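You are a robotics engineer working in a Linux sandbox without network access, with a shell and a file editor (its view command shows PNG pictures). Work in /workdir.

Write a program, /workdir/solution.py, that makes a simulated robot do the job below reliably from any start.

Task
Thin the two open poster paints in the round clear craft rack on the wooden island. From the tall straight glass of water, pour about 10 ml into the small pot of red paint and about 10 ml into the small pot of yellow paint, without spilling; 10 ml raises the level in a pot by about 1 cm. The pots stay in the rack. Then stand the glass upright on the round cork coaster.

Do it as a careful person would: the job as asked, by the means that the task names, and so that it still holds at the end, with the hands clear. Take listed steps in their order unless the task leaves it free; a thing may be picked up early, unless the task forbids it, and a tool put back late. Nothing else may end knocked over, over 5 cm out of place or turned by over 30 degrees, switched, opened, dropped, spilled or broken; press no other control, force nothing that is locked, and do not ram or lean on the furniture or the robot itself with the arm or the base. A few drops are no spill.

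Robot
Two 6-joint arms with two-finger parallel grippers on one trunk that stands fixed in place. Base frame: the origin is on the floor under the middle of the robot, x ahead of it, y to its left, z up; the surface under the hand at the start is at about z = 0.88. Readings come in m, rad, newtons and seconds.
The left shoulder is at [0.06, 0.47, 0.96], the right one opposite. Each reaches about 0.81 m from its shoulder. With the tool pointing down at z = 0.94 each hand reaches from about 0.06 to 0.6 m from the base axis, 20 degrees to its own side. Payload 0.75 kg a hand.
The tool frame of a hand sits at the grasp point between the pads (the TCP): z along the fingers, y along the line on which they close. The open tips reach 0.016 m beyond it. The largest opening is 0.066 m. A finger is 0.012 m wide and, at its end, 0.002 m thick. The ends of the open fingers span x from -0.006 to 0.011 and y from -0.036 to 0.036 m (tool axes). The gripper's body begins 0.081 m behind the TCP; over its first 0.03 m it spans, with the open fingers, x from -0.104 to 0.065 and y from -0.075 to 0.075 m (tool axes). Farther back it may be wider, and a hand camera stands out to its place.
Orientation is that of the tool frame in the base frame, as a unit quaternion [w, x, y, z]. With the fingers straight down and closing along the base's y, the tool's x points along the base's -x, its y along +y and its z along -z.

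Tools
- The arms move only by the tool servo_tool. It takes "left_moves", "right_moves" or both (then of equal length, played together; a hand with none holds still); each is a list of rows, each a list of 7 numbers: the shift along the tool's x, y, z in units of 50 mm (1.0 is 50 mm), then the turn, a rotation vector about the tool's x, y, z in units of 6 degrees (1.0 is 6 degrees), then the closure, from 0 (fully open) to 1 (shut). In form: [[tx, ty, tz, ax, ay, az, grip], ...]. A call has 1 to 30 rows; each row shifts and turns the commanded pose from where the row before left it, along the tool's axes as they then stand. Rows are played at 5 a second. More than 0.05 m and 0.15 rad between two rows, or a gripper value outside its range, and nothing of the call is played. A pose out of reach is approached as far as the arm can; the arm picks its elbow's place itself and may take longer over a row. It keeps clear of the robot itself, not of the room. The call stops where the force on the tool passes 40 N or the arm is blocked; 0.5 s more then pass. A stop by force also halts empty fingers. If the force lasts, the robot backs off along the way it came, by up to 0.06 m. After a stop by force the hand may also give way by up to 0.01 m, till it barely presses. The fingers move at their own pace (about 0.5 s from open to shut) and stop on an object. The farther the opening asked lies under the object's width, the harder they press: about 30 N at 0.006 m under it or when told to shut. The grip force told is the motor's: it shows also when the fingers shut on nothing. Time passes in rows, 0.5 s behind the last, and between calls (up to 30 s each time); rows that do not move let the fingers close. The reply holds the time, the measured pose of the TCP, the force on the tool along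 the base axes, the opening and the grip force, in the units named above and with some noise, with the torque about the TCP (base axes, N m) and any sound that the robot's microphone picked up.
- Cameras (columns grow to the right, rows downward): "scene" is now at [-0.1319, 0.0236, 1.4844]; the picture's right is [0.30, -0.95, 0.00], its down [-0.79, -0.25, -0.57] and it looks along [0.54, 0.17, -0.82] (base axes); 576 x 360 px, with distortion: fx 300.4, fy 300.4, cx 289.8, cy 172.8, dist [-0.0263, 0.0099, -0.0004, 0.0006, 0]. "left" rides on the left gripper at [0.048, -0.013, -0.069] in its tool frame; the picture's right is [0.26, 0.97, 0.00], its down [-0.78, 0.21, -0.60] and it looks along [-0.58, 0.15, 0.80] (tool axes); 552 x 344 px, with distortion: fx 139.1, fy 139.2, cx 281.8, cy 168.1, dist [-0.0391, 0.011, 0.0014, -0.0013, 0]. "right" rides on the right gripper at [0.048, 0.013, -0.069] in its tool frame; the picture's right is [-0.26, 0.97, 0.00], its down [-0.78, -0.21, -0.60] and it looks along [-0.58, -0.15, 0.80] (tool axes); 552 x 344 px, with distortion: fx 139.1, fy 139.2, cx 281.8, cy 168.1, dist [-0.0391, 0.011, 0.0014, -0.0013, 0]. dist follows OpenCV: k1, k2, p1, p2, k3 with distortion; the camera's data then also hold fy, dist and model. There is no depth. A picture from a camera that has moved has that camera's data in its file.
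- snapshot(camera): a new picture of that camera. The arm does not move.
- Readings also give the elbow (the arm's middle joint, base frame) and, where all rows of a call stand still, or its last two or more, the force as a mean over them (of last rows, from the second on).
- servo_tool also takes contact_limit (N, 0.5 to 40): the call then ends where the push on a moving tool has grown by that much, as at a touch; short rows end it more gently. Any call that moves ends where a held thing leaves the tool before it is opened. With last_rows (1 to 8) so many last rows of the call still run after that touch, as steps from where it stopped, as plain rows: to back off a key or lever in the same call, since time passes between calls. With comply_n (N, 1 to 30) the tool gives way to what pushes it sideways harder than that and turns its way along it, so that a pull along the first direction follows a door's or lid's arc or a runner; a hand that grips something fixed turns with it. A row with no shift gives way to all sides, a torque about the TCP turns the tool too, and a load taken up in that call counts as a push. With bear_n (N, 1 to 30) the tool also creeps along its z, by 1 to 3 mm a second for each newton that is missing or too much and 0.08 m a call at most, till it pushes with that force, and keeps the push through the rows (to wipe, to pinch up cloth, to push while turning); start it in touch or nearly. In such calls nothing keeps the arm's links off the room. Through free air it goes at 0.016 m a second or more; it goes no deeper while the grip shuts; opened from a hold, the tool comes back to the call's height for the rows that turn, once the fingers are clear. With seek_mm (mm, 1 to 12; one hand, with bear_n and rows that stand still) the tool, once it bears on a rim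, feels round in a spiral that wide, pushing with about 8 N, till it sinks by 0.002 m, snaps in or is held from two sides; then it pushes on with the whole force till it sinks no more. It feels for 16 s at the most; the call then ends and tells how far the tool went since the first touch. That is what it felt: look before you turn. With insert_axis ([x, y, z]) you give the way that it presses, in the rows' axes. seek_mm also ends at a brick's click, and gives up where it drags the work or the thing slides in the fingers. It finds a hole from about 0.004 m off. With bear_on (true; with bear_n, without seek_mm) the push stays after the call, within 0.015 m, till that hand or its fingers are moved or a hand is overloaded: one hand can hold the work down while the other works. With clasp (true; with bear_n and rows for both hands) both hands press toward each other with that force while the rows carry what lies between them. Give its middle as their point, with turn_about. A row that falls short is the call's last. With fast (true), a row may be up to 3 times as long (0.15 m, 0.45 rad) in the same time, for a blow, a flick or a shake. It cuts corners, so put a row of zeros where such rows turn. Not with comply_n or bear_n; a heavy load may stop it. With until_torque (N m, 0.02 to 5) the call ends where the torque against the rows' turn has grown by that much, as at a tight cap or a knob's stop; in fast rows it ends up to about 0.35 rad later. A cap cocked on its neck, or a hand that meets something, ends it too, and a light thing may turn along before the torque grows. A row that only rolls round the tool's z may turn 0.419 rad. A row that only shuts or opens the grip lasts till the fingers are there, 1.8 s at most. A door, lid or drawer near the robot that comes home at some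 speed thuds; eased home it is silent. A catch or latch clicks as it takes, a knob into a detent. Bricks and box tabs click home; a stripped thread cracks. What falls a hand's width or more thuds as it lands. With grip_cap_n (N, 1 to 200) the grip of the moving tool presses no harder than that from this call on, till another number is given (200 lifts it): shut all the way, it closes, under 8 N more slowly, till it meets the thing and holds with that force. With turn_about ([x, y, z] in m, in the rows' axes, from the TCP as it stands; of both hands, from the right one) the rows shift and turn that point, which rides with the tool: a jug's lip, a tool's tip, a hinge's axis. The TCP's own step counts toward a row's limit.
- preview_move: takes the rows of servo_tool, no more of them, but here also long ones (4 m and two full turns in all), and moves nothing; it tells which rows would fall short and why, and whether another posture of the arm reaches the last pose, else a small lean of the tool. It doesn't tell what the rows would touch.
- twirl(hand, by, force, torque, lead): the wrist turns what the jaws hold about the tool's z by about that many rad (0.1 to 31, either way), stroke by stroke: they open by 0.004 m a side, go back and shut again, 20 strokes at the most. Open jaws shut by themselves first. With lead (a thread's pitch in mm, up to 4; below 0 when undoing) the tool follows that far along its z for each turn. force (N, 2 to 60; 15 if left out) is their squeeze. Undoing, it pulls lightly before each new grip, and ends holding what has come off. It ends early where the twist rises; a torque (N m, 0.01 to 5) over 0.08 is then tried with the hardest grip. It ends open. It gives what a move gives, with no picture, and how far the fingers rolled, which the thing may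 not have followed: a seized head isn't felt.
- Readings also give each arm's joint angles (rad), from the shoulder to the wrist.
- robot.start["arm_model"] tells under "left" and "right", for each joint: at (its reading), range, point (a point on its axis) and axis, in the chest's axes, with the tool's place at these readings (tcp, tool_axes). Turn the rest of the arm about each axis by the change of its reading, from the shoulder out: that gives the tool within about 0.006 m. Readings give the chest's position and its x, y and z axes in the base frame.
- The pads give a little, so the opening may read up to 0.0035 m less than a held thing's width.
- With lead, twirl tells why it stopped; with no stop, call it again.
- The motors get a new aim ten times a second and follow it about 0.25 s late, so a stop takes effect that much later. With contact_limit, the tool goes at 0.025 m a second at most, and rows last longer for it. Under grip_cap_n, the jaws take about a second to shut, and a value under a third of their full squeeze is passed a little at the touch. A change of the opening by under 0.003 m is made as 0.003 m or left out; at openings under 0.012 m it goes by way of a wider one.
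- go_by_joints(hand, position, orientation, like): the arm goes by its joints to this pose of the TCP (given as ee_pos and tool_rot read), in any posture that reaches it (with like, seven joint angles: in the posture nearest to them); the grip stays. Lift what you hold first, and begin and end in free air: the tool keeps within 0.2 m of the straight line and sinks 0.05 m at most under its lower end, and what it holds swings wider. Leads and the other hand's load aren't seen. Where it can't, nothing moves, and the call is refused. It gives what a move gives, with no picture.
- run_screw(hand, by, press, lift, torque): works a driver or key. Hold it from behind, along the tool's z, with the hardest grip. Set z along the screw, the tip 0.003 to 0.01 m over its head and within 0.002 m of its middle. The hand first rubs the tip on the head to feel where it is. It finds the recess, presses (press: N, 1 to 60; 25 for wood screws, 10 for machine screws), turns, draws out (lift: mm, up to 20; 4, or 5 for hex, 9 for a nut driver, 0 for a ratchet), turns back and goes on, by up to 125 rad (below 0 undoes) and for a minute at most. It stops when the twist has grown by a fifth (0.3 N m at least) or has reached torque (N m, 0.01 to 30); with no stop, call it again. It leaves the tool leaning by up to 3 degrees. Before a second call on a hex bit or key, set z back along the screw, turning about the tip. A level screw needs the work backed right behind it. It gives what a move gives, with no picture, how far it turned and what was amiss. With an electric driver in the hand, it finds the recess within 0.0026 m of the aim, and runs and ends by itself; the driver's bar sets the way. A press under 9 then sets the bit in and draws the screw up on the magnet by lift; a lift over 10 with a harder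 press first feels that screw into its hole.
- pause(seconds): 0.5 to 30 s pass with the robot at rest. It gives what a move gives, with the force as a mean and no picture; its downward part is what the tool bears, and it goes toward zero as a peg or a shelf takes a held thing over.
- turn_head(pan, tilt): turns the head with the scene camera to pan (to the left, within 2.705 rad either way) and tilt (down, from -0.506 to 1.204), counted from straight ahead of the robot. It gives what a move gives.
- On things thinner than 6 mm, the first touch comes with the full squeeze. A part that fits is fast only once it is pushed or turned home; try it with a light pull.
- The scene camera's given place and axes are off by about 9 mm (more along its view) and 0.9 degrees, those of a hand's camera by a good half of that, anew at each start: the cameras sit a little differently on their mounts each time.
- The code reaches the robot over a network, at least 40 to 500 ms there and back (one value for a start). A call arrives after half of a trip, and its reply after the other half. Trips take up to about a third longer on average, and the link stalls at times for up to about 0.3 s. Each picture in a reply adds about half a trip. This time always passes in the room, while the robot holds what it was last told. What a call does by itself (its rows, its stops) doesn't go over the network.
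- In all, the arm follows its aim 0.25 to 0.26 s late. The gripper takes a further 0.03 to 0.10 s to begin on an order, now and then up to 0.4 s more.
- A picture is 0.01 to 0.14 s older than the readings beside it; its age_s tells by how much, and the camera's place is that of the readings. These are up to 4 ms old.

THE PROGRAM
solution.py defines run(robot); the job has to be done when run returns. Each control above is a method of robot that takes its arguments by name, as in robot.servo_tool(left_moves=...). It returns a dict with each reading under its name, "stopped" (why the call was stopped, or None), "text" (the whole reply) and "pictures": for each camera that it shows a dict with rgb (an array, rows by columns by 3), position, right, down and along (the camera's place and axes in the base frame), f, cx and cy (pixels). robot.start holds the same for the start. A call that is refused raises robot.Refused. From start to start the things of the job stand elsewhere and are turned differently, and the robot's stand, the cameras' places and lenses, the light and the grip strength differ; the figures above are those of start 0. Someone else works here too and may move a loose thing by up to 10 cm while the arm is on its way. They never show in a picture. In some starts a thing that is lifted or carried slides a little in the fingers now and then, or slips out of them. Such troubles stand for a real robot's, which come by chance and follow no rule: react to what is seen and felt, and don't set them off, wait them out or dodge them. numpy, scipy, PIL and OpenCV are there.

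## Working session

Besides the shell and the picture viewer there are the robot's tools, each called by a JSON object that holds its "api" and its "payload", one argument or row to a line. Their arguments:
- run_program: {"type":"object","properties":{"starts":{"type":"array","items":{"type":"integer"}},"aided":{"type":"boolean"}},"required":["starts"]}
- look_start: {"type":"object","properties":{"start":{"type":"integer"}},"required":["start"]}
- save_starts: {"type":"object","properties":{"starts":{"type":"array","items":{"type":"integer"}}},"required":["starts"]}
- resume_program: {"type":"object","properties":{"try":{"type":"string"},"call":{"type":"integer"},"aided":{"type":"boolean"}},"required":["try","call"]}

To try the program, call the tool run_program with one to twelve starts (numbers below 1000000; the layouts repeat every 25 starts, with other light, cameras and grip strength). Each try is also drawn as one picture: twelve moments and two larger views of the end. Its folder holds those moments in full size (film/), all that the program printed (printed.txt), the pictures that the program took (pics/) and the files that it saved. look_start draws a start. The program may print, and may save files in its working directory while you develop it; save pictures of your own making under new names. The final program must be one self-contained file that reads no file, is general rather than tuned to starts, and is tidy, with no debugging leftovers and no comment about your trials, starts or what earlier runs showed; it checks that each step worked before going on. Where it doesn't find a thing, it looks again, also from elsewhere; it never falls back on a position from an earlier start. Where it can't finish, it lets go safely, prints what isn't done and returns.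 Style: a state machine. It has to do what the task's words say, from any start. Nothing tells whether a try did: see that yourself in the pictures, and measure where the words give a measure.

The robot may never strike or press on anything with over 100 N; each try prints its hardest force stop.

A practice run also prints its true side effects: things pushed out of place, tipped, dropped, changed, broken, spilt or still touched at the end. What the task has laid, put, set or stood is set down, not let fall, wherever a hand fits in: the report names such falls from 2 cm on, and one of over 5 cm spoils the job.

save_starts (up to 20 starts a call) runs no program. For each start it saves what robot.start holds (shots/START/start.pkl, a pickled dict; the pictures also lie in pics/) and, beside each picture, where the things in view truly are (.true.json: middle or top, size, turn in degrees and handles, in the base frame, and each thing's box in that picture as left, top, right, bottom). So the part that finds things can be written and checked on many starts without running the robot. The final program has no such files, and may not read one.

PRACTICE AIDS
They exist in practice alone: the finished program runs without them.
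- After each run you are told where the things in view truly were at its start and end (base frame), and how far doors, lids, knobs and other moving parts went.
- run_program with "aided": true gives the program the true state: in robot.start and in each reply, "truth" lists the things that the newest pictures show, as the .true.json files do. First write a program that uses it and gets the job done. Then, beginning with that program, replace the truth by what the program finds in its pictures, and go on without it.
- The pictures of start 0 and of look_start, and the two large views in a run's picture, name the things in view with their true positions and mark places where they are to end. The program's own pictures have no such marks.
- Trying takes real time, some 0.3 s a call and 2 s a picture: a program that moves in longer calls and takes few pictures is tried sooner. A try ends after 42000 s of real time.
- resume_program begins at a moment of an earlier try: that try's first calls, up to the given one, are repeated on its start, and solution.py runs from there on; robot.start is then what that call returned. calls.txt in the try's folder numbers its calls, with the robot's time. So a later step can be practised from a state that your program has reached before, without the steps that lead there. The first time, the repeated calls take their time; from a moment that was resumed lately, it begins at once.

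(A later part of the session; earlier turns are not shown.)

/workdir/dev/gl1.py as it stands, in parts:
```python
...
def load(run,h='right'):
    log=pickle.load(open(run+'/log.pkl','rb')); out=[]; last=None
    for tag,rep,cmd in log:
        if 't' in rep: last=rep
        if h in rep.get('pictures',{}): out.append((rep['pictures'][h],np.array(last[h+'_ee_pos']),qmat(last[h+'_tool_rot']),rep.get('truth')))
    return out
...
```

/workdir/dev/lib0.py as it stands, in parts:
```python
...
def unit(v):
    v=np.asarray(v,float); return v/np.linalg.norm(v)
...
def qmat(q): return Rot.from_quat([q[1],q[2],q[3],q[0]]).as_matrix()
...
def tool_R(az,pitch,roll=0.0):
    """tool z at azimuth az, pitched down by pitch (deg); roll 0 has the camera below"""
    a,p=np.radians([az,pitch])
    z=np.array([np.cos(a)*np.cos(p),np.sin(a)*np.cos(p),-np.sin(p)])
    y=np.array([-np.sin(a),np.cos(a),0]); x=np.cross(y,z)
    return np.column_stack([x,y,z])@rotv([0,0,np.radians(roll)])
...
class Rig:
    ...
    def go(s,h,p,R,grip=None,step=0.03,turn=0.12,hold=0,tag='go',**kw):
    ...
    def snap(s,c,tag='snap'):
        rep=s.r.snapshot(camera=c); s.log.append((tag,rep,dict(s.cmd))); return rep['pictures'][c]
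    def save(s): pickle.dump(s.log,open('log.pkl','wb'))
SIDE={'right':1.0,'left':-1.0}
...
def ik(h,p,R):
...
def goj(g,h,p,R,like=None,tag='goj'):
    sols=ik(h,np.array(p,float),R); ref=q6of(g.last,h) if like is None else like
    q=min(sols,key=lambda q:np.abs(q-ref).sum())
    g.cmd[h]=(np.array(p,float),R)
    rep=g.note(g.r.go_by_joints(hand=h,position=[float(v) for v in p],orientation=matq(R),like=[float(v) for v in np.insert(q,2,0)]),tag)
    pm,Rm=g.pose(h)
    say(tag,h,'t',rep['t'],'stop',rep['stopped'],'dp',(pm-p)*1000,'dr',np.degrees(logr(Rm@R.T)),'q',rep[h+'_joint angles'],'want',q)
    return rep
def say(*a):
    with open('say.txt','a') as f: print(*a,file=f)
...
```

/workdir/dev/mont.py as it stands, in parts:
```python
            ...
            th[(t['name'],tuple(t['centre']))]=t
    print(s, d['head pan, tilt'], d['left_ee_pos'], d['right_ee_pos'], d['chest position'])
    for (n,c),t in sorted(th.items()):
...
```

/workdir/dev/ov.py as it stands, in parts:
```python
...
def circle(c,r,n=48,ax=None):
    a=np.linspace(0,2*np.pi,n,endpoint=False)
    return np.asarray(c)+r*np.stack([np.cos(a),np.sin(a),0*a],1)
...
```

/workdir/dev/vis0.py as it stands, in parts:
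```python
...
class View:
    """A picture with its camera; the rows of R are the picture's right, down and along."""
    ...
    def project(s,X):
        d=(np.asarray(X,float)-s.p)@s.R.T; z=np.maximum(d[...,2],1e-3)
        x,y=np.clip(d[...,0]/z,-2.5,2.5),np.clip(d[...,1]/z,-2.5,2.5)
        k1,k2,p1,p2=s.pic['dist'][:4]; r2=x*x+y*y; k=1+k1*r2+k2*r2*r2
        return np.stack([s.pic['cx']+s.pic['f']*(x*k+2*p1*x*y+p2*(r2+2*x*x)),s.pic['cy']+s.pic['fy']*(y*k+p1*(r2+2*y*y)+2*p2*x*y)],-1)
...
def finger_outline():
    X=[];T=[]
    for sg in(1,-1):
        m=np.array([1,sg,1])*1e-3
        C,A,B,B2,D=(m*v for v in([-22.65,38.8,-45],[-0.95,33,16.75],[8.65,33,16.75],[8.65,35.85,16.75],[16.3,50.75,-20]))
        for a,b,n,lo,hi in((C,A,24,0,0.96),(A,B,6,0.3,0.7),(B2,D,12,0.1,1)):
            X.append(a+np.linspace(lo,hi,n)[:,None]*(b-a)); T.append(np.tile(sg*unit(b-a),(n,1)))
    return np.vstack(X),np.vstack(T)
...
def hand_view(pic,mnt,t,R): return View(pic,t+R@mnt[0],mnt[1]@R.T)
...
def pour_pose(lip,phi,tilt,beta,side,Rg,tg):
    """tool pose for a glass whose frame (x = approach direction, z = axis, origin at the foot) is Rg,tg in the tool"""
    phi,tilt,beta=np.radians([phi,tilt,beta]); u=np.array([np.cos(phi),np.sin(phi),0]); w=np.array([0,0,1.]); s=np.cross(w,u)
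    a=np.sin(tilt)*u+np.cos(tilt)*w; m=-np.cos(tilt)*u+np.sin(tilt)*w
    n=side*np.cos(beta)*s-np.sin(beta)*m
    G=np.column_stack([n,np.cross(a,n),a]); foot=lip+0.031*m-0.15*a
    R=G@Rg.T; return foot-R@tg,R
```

View /workdir/dev/s1.png

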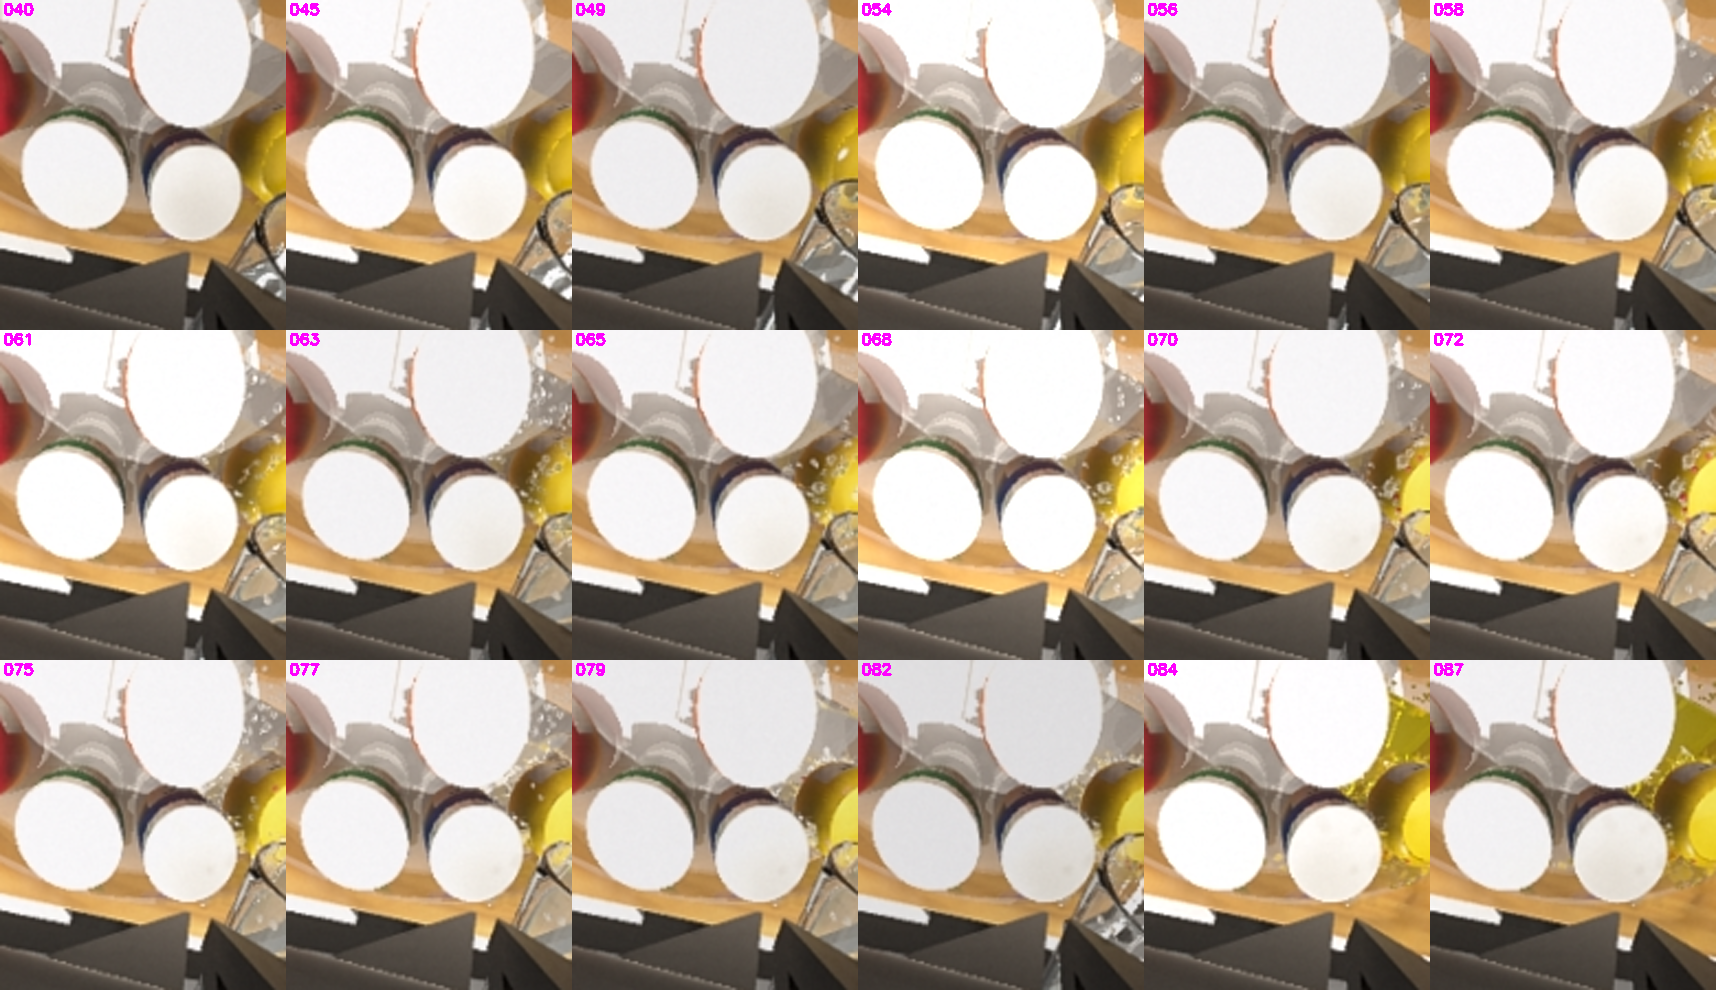

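View /workdir/dev/s.png

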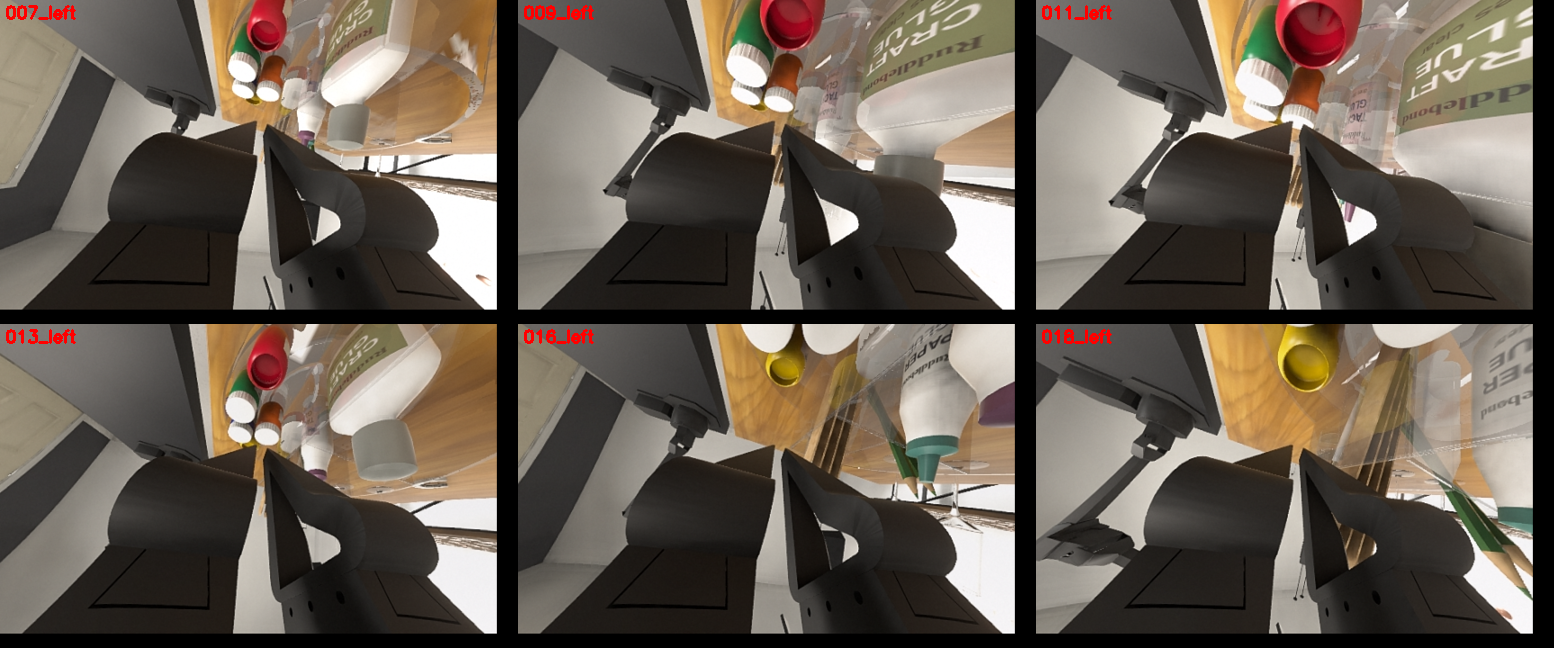

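```bash
cd /workdir && ls runs/009_start9/film runs/007_start9/film && python3 -c "
import cv2,glob
for f in sorted(glob.glob('runs/009_start9/film/*'))[:14]: print(f,cv2.imread(f).shape if f.endswith('png') or f.endswith('jpg') else '')
"; cat runs/009_start9/printed.txt | head; tail -5 runs/009_start9/calls.txt; ls -la --time-style=full-iso runs/009_start9 runs/008_start9
```

```text
runs/007_start9/film:
00_0s.png
01_6s.png
02_6s.png
03_12s.png
04_12s.png
05_18s.png
06_18s.png
07_22s.png
08_22s.png
09_27s.png
10_27s.png
11_27s.png

runs/009_start9/film:
00_22s.png
01_28s.png
02_33s.png
03_39s.png
04_45s.png
05_50s.png
06_50s.png
07_55s.png
08_60s.png
09_68s.png
10_68s.png
11_68s.png
runs/009_start9/film/00_22s.png (400, 640, 3)
runs/009_start9/film/01_28s.png (400, 640, 3)
runs/009_start9/film/02_33s.png (400, 640, 3)
runs/009_start9/film/03_39s.png (400, 640, 3)
runs/009_start9/film/04_45s.png (400, 640, 3)
runs/009_start9/film/05_50s.png (400, 640, 3)
runs/009_start9/film/06_50s.png (400, 640, 3)
runs/009_start9/film/07_55s.png (400, 640, 3)
runs/009_start9/film/08_60s.png (400, 640, 3)
runs/009_start9/film/09_68s.png (400, 640, 3)
runs/009_start9/film/10_68s.png (400, 640, 3)
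runs/009_start9/film/11_68s.png (400, 640, 3)
69 62.1 s servo_tool
70 62.2 s snapshot
71 67.8 s pause
72 67.8 s snapshot
73 67.9 s snapshot
runs/008_start9:
total 13804
drwxr-xr-x  4 agent agent     4096 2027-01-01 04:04:06.961906446 +0000 .
drwxr-xr-x 17 agent agent     4096 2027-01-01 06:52:17.370332043 +0000 ..
-rw-r--r--  1 agent agent     1362 1970-01-01 00:00:00.000000000 +0000 calls.txt
drwxr-xr-x  2 agent agent     4096 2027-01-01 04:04:06.953906446 +0000 film
-rw-r--r--  1 agent agent  1335483 1970-01-01 00:00:00.000000000 +0000 film.png
-rw-r--r--  1 agent agent 12752795 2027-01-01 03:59:25.973894595 +0000 log.pkl
drwxr-xr-x  2 agent agent     4096 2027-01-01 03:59:25.961173602 +0000 pics
-rw-r--r--  1 agent agent        0 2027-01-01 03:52:31.108982137 +0000 printed.txt
-rw-r--r--  1 agent agent     5522 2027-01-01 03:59:22.737894458 +0000 say.txt
-rw-r--r--  1 agent agent    11661 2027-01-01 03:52:30.841196835 +0000 solution.py

runs/009_start9:
total 12336
drwxr-xr-x  4 agent agent     4096 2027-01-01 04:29:54.533971720 +0000 .
drwxr-xr-x 17 agent agent     4096 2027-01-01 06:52:17.370332043 +0000 ..
-rw-r--r--  1 agent agent     1445 1970-01-01 00:00:00.000000000 +0000 calls.txt
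drwxr-xr-x  2 agent agent     4096 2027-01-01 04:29:54.521971720 +0000 film
-rw-r--r--  1 agent agent  1541495 1970-01-01 00:00:00.000000000 +0000 film.png
-rw-r--r--  1 agent agent 11044265 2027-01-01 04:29:01.765969495 +0000 log.pkl
drwxr-xr-x  2 agent agent     4096 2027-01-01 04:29:01.754584968 +0000 pics
-rw-r--r--  1 agent agent        0 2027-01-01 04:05:12.651462554 +0000 printed.txt
-rw-r--r--  1 agent agent     6009 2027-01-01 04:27:55.128320403 +0000 say.txt
-rw-r--r--  1 agent agent    12193 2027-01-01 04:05:12.362710188 +0000 solution.py
```

View /workdir/runs/009_start9/film.png

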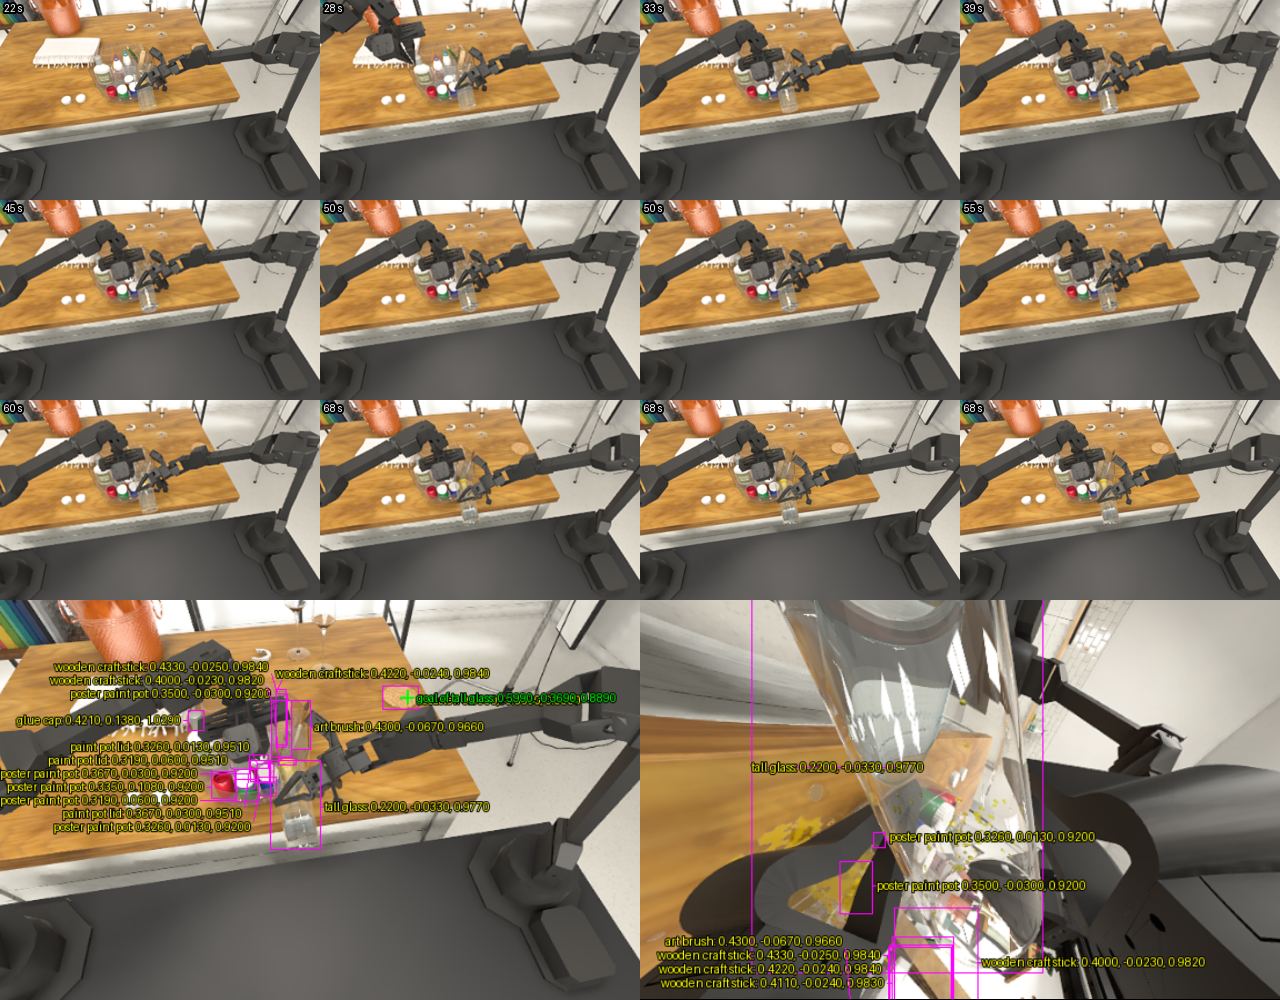

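```bash
cd /workdir && cat > dev/e9.py <<'EOF'
def run(robot):
    g=Rig(robot); h='right'
    goj(g,'left',[0.3,0.47,1.2],tool_R(0,90))
    robot.turn_head(pan=-0.5,tilt=0.6); pic=g.snap('scene')
    c=np.array(pic['position']); ri,do,al=(np.array(pic[k]) for k in('right','down','along'))
    C=c+0.36*al
    g.go(h,*g.cmd[h],grip=0.15,hold=2)
    for name,R in (('side',np.column_stack([do,np.cross(-ri,do),-ri])),('top',np.column_stack([-al,np.cross(-ri,-al),-ri])),('bottom',np.column_stack([al,np.cross(-ri,al),-ri])),('side2',np.column_stack([-do,np.cross(-ri,-do),-ri]))):
        p=C+0.1*R[:,2]
        if ik(h,p,R): goj(g,h,p,R); g.snap('scene',name)
        else: say('no',name)
    g.save()
EOF
cat dev/lib0.py dev/vis0.py dev/e9.py > solution.py
```

```text
(no output)
```

{"api": "run_program", "payload": {
  "starts": [9]
}}

```text
start 9: the program ran to its end; ended at 17 s after 12 calls; force stops 0; side effects: none; picture: runs/011_start9/film.png
truly, at the start (base frame, m): tall glass middle [0.483, -0.159, 0.955], turned -110.0 degrees; poster paint pot middle [0.335, 0.108, 0.92], turned -90.0 degrees; poster paint pot middle [0.35, -0.03, 0.92], turned -90.0 degrees; coaster middle [0.599, -0.369, 0.883], turned 61.0 degrees; art brush middle [0.422, -0.067, 0.967], turned -90.0 degrees; wooden craft stick middle [0.4, -0.023, 0.983], turned -90.0 degrees; wooden craft stick middle [0.411, -0.024, 0.983], turned -90.0 degrees; wooden craft stick middle [0.422, -0.025, 0.984], turned -90.0 degrees; wooden craft stick middle [0.433, -0.025, 0.984], turned -90.0 degrees; paint pot lid middle [0.35, 0.31, 0.886], turned -90.0 degrees; paint pot lid middle [0.326, 0.013, 0.951], turned -90.0 degrees; paint pot lid middle [0.367, 0.03, 0.951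], turned -90.0 degrees; poster paint pot middle [0.326, 0.013, 0.92], turned -90.0 degrees; glue cap middle [0.457, 0.031, 1.023], turned -90.0 degrees; green pencil middle [0.467, -0.007, 0.971], turned -90.0 degrees; paint pot lid middle [0.35, 0.25, 0.886], turned -90.0 degrees
truly, at the end (base frame, m): tall glass middle [0.483, -0.159, 0.955], turned -110.0 degrees; poster paint pot middle [0.335, 0.108, 0.92], turned -90.0 degrees; poster paint pot middle [0.35, -0.03, 0.92], turned -90.0 degrees; coaster middle [0.599, -0.369, 0.883], turned 61.0 degrees; paint pot lid middle [0.35, 0.31, 0.886], turned -90.0 degrees; paint pot lid middle [0.35, 0.25, 0.886], turned -90.0 degrees; wooden craft stick middle [0.4, -0.023, 0.983], turned -90.0 degrees; paint pot lid middle [0.326, 0.013, 0.951], turned -90.0 degrees; glue cap middle [0.421, 0.138, 1.029], turned -90.0 degrees; wooden craft stick middle [0.411, -0.024, 0.983], turned -90.0 degrees; wooden craft stick middle [0.422, -0.025, 0.984], turned -90.0 degrees; art brush middle [0.422, -0.067, 0.967], turned -90.0 degrees; glue cap middle [0.427, 0.07, 1.029], turned -90.0 degrees; paint pot lid middle [0.319, 0.06, 0.951], turned -90.0 degrees; wooden craft stick middle [0.433, -0.025, 0.984], turned -90.0 degrees; glue cap middle [0.457, 0.031, 1.023], turned -90.0 degrees
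```

```bash
cd /workdir && cat runs/011_start9/say.txt | cut -c1-200; cat > dev/hs.py <<'EOF'
import sys; sys.path.insert(0,'dev')
exec(open('dev/lib0.py').read()); exec(open('dev/vis0.py').read())
log=pickle.load(open('runs/011_start9/log.pkl','rb')); ims=[]
for i,(tag,rep,cmd) in enumerate(log):
    if tag in('side','top','bottom','side2'):
        prev=log[i-1][1]; t=np.array(prev['right_ee_pos']); R=qmat(prev['right_tool_rot']); v=View(rep['pictures']['scene'])
        ax=0 if 'side' in tag else 1
        zz,aa=np.meshgrid(np.arange(0.04,-0.30,-0.0004),np.arange(-0.12,0.12,0.0004))
        X=t+zz[...,None]*R[:,2]+aa[...,None]*R[:,ax]; uv=v.project(X).astype(np.float32)
        im=cv2.remap(v.rgb[...,::-1],uv[...,0],uv[...,1],cv2.INTER_CUBIC); im=np.clip(255*(im/255.)**0.6,0,255).astype(np.uint8)
        for z in np.arange(0.04,-0.3,-0.02): x=int(round((0.04-z)/0.0004)); cv2.line(im,(x,0),(x,600),(255,128,0),1); cv2.putText(im,'%d'%round(z*1000),(x+2,12),0,0.4,(0,0,255),1)
        for a in np.arange(-0.12,0.12,0.02): y=int(round((a+0.12)/0.0004)); cv2.line(im,(0,y),(850,y),(255,128,0),1); cv2.putText(im,'%d'%round(a*1000),(2,y+12),0,0.4,(0,0,255),1)
        cv2.putText(im,tag,(700,580),0,0.8,(0,0,255),2); ims.append(im)
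while len(ims)%2: ims.append(0*ims[0])
cv2.imwrite('dev/s.png',np.vstack([np.hstack(ims[i:i+2]) for i in range(0,len(ims),2)]))
EOF
python3 dev/hs.py
```

```text
goj left t 1.0 stop None dp [-0.4  0.  -4.3] dr [-0.      0.4584  0.1146] q [0.0, -0.288, 0.0, 1.408, 0.0, 2.033, 0.0] want [-0.     -0.2869  1.3903 -0.      2.0382 -0.    ]
go right t 3.7 stop None dp [ 0.1  0.  -0.1] dr [ 0.1146 -0.     -0.0003] q [0.85, -0.082, 0.0, 1.356, 0.003, 1.874, 0.852] F [-1.4, 0.2, 0.9] gap 0.0559 0.0 pics []
goj right t 6.1 stop None dp [  3.53    7.574 -10.392] dr [-1.5494  0.6725 -0.4992] q [1.4, -0.496, 0.0, 1.874, -1.005, 0.403, 1.574] want [ 1.403  -0.5205  1.8757 -1.0155  0.3936  1.58  ]
goj right t 10.4 stop None dp [  1.63    7.774 -11.292] dr [-1.6741  0.205  -0.0573] q [1.403, -0.499, 0.0, 1.881, 2.131, -0.394, 0.003] want [ 1.403  -0.5205  1.8757  2.1261 -0.3936  0.0092]
goj right t 14.8 stop None dp [  0.03    8.174 -10.892] dr [-1.336   0.5429  0.4551] q [1.401, -0.501, 0.0, 1.881, -0.998, 0.387, -0.002] want [ 1.403  -0.5205  1.8757 -1.0155  0.3936  0.0092]
goj right t 16.8 stop None dp [  1.03    7.274 -10.092] dr [-1.2956  0.3857 -0.043 ] q [1.405, -0.501, 0.0, 1.881, -1.026, 0.394, -1.55] want [ 1.403  -0.5205  1.8757 -1.0155  0.3936 -1.5616]
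```

View /workdir/dev/s.png

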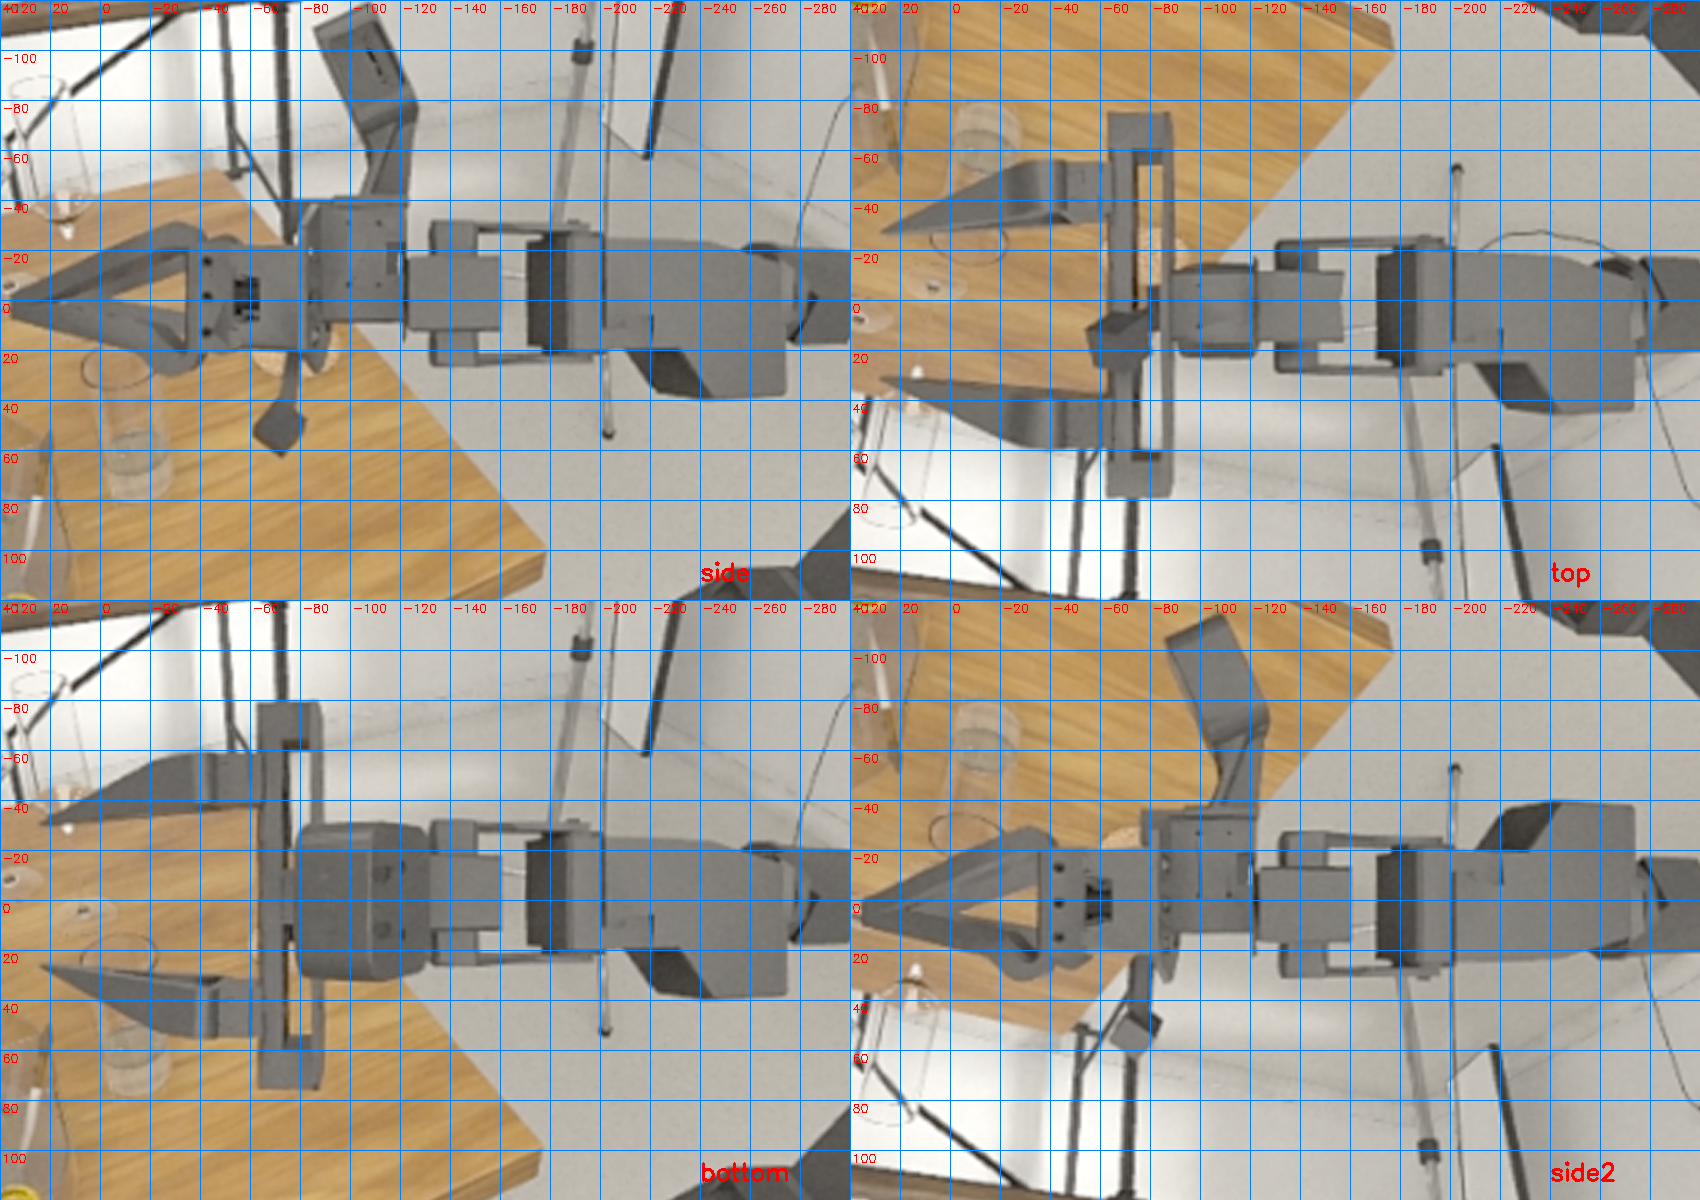

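```bash
cd /workdir && cat > dev/layouts.py <<'EOF'
import json,glob,numpy as np
def layout(s):
    T=[]
    for f in glob.glob(f'/workdir/shots/{s}/pics/*.true.json'): T+=json.load(open(f))['things']
    def all_(n):
        out=[]
        for t in T:
            if t['name']==n and not any(np.allclose(t['centre'],o) for o in out): out.append(np.array(t['centre']))
        return out
    pots=all_('poster paint pot'); lids=[l for l in all_('paint pot lid') if l[2]>0.93]
    op=[p for p in pots if not any(np.linalg.norm(p[:2]-l[:2])<0.01 for l in lids)]
    op.sort(key=lambda p:p[1])
    g=all_('tall glass'); c=all_('coaster')
    return dict(yellow=op[0] if op else None,red=op[-1] if len(op)>1 else None,glass=g[0] if g else None,coaster=c[0] if c else None,loose=[l for l in all_('paint pot lid') if l[2]<0.9],all=T)
if __name__=='__main__':
    for s in range(25):
        L=layout(s); R=np.array([0.06,-0.47]); Lf=np.array([0.06,0.47])
        print(s,' '.join('%s %s R%.2f L%.2f |'%(k[0],np.round(L[k][:2],3),np.linalg.norm(L[k][:2]-R),np.linalg.norm(L[k][:2]-Lf)) if L[k] is not None else k+' ?' for k in('yellow','red','glass','coaster')))
    names={}
    for s in range(25):
        for t in layout(s)['all']: names.setdefault(t['name'],set()).add(s)
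    for n in names: print(n,len(names[n]))
EOF
python3 dev/layouts.py
```

```text
0 y [0.343 0.12 ] R0.65 L0.45 | r [0.328 0.258] R0.78 L0.34 | g [ 0.393 -0.059] R0.53 L0.63 | c [ 0.522 -0.134] R0.57 L0.76 |
1 y [0.343 0.07 ] R0.61 L0.49 | r [0.328 0.208] R0.73 L0.37 | g [ 0.435 -0.085] R0.54 L0.67 | c [ 0.617 -0.213] R0.61 L0.88 |
2 y [0.412 0.12 ] R0.69 L0.50 | r [0.414 0.268] R0.82 L0.41 | g [0.389 0.021] R0.59 L0.56 | c [ 0.584 -0.081] R0.65 L0.76 |
3 y [ 0.393 -0.001] R0.58 L0.58 | r [0.378 0.137] R0.69 L0.46 | g [ 0.454 -0.276] R0.44 L0.84 | c [ 0.664 -0.212] R0.66 L0.91 |
4 y [ 0.393 -0.155] R0.46 L0.71 | r [ 0.378 -0.017] R0.55 L0.58 | g [ 0.283 -0.252] R0.31 L0.76 | c [ 0.536 -0.334] R0.50 L0.93 |
5 y [0.393 0.031] R0.60 L0.55 | r [0.378 0.169] R0.71 L0.44 | g [ 0.327 -0.089] R0.47 L0.62 | c [ 0.586 -0.15 ] R0.62 L0.81 |
6 y [0.465 0.02 ] R0.64 L0.61 | r [0.45  0.158] R0.74 L0.50 | g [ 0.591 -0.107] R0.64 L0.78 | c [ 0.546 -0.25 ] R0.53 L0.87 |
7 y [ 0.393 -0.058] R0.53 L0.62 | r [0.378 0.08 ] R0.64 L0.50 | g [ 0.475 -0.211] R0.49 L0.80 | c [ 0.594 -0.267] R0.57 L0.91 |
8 y [ 0.343 -0.169] R0.41 L0.70 | r [ 0.328 -0.031] R0.51 L0.57 | g [ 0.365 -0.331] R0.34 L0.86 | c [ 0.518 -0.376] R0.47 L0.96 |
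9 y [ 0.35 -0.03] R0.53 L0.58 | r [0.335 0.108] R0.64 L0.45 | g [ 0.483 -0.159] R0.53 L0.76 | c [ 0.599 -0.369] R0.55 L1.00 |
10 y [0.408 0.07 ] R0.64 L0.53 | r [0.393 0.208] R0.76 L0.42 | g [ 0.437 -0.053] R0.56 L0.64 | c [ 0.598 -0.169] R0.62 L0.84 |
11 y [ 0.437 -0.08 ] R0.54 L0.67 | r [0.422 0.058] R0.64 L0.55 | g [ 0.484 -0.294] R0.46 L0.87 | c [ 0.698 -0.268] R0.67 L0.98 |
12 y [ 0.343 -0.139] R0.44 L0.67 | r [ 0.328 -0.001] R0.54 L0.54 | g [ 0.297 -0.317] R0.28 L0.82 | c [ 0.462 -0.392] R0.41 L0.95 |
13 y [0.439 0.02 ] R0.62 L0.59 | r [0.424 0.158] R0.73 L0.48 | g [ 0.379 -0.195] R0.42 L0.74 | c [ 0.634 -0.211] R0.63 L0.89 |
14 y [ 0.443 -0.032] R0.58 L0.63 | r [0.43  0.116] R0.69 L0.51 | g [ 0.408 -0.128] R0.49 L0.69 | c [ 0.634 -0.225] R0.62 L0.90 |
15 y [0.354 0.02 ] R0.57 L0.54 | r [0.339 0.158] R0.69 L0.42 | g [ 0.409 -0.142] R0.48 L0.70 | c [ 0.623 -0.194] R0.63 L0.87 |
16 y [ 0.447 -0.03 ] R0.59 L0.63 | r [0.432 0.108] R0.69 L0.52 | g [ 0.36  -0.232] R0.38 L0.76 | c [ 0.714 -0.278] R0.68 L0.99 |
17 y [0.36 0.07] R0.62 L0.50 | r [0.374 0.215] R0.75 L0.40 | g [ 0.349 -0.183] R0.41 L0.71 | c [ 0.5   -0.088] R0.58 L0.71 |
18 y [ 0.393 -0.123] R0.48 L0.68 | r [0.378 0.015] R0.58 L0.56 | g [ 0.361 -0.31 ] R0.34 L0.84 | c [ 0.6   -0.347] R0.55 L0.98 |
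19 y [ 0.453 -0.08 ] R0.55 L0.68 | r [0.438 0.058] R0.65 L0.56 | g [ 0.362 -0.16 ] R0.43 L0.70 | c [ 0.63  -0.269] R0.60 L0.93 |
20 y [ 0.393 -0.099] R0.50 L0.66 | r [0.378 0.039] R0.60 L0.54 | g [ 0.345 -0.248] R0.36 L0.77 | c [ 0.617 -0.313] R0.58 L0.96 |
21 y [0.343 0.07 ] R0.61 L0.49 | r [0.328 0.208] R0.73 L0.37 | g [ 0.494 -0.047] R0.61 L0.68 | c [ 0.499 -0.172] R0.53 L0.78 |
22 y [0.256 0.12 ] R0.62 L0.40 | r [0.241 0.258] R0.75 L0.28 | g [ 0.309 -0.003] R0.53 L0.53 | c [ 0.402 -0.189] R0.44 L0.74 |
23 y [ 0.298 -0.08 ] R0.46 L0.60 | r [0.283 0.058] R0.57 L0.47 | g [ 0.404 -0.263] R0.40 L0.81 | c [ 0.549 -0.272] R0.53 L0.89 |
24 y [0.474 0.12 ] R0.72 L0.54 | r [0.486 0.269] R0.85 L0.47 | g [ 0.441 -0.027] R0.58 L0.63 | c [ 0.469 -0.15 ] R0.52 L0.74 |
tall glass 25
poster paint pot 25
coaster 25
paint pot lid 25
wooden craft stick 25
glue cap 23
art brush 15
green pencil 9
```

```bash
cd /workdir && cat > dev/fov.py <<'EOF'
exec(open('dev/lib0.py').read()); exec(open('dev/vis0.py').read())
pic=pickle.load(open('shots/9/start.pkl','rb'))['pictures']['right']
def nominal(h):
    s=SIDE[h]; al=unit([-0.5774,-0.1535*s,0.802]); ri=unit([-0.2567*s,0.9665,0]); ri=unit(ri-(ri@al)*al)
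    return np.array([0.048,0.013*s,-0.069]),np.array([ri,np.cross(al,ri),al])
def grasp(p,d,deep=0.010):
    R=tool_R(0,p,180); foot=np.array([-deep,0,-(0.15-d)])
    return R.T,R.T@foot
ang=np.linspace(0,2*np.pi,60); C=np.c_[np.cos(ang),np.sin(ang),0*ang]
ims=[]
for p,d in((5,0.03),(10,0.03),(10,0.035),(15,0.03),(15,0.025),(20,0.025)):
  for beta in(25,45,60):
    Rg,tg=grasp(p,d); P=np.array([0,0,0.944]); t,R=pour_pose(P+[-0.009,0,0.012],0,77,beta,1,Rg,tg)
    v=hand_view(pic,nominal('right'),t,R); im=np.full((344,552,3),255,np.uint8)
    def dr(X,col): cv2.polylines(im,[np.round(v.project(X)*16).astype(np.int32)],False,col,1,cv2.LINE_AA,4)
    dr(P+0.015*C,(0,0,255)); dr(P+0.0205*C-[0,0,0.012],(255,0,255)); dr(P+0.0178*C-[0,0,0.022],(0,128,0)); dr(P+0.0178*C-[0,0,0.012],(0,200,200))
    G=R@Rg; F=t+R@tg; dr(F+(0.031*C+[0,0,0.15])@G.T,(0,0,0)); dr(F+(0.031*C)@G.T,(128,128,128))
    X,_=finger_outline(); X=X.copy(); X[:,1]-=np.sign(X[:,1])*0.0047
    for x in v.project(t+X@R.T): cv2.circle(im,tuple(int(c) for c in x),1,(255,0,0))
    dv=v.p-P; cv2.putText(im,'p%d d%d b%d el%.0f D%.0f fwd%.0f'%(p,d*1000,beta,np.degrees(np.arctan2(dv[2],np.hypot(dv[0],dv[1]))),np.linalg.norm(dv)*1000,dv[0]*1000),(5,230),0,0.6,(0,0,0),1)
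    cv2.rectangle(im,(0,0),(551,239),(0,0,0)); ims.append(im[:240])
cv2.imwrite('dev/s.png',np.vstack([np.hstack(ims[i:i+3]) for i in range(0,len(ims),3)]))
EOF
python3 dev/fov.py
```

```text
(no output)
```

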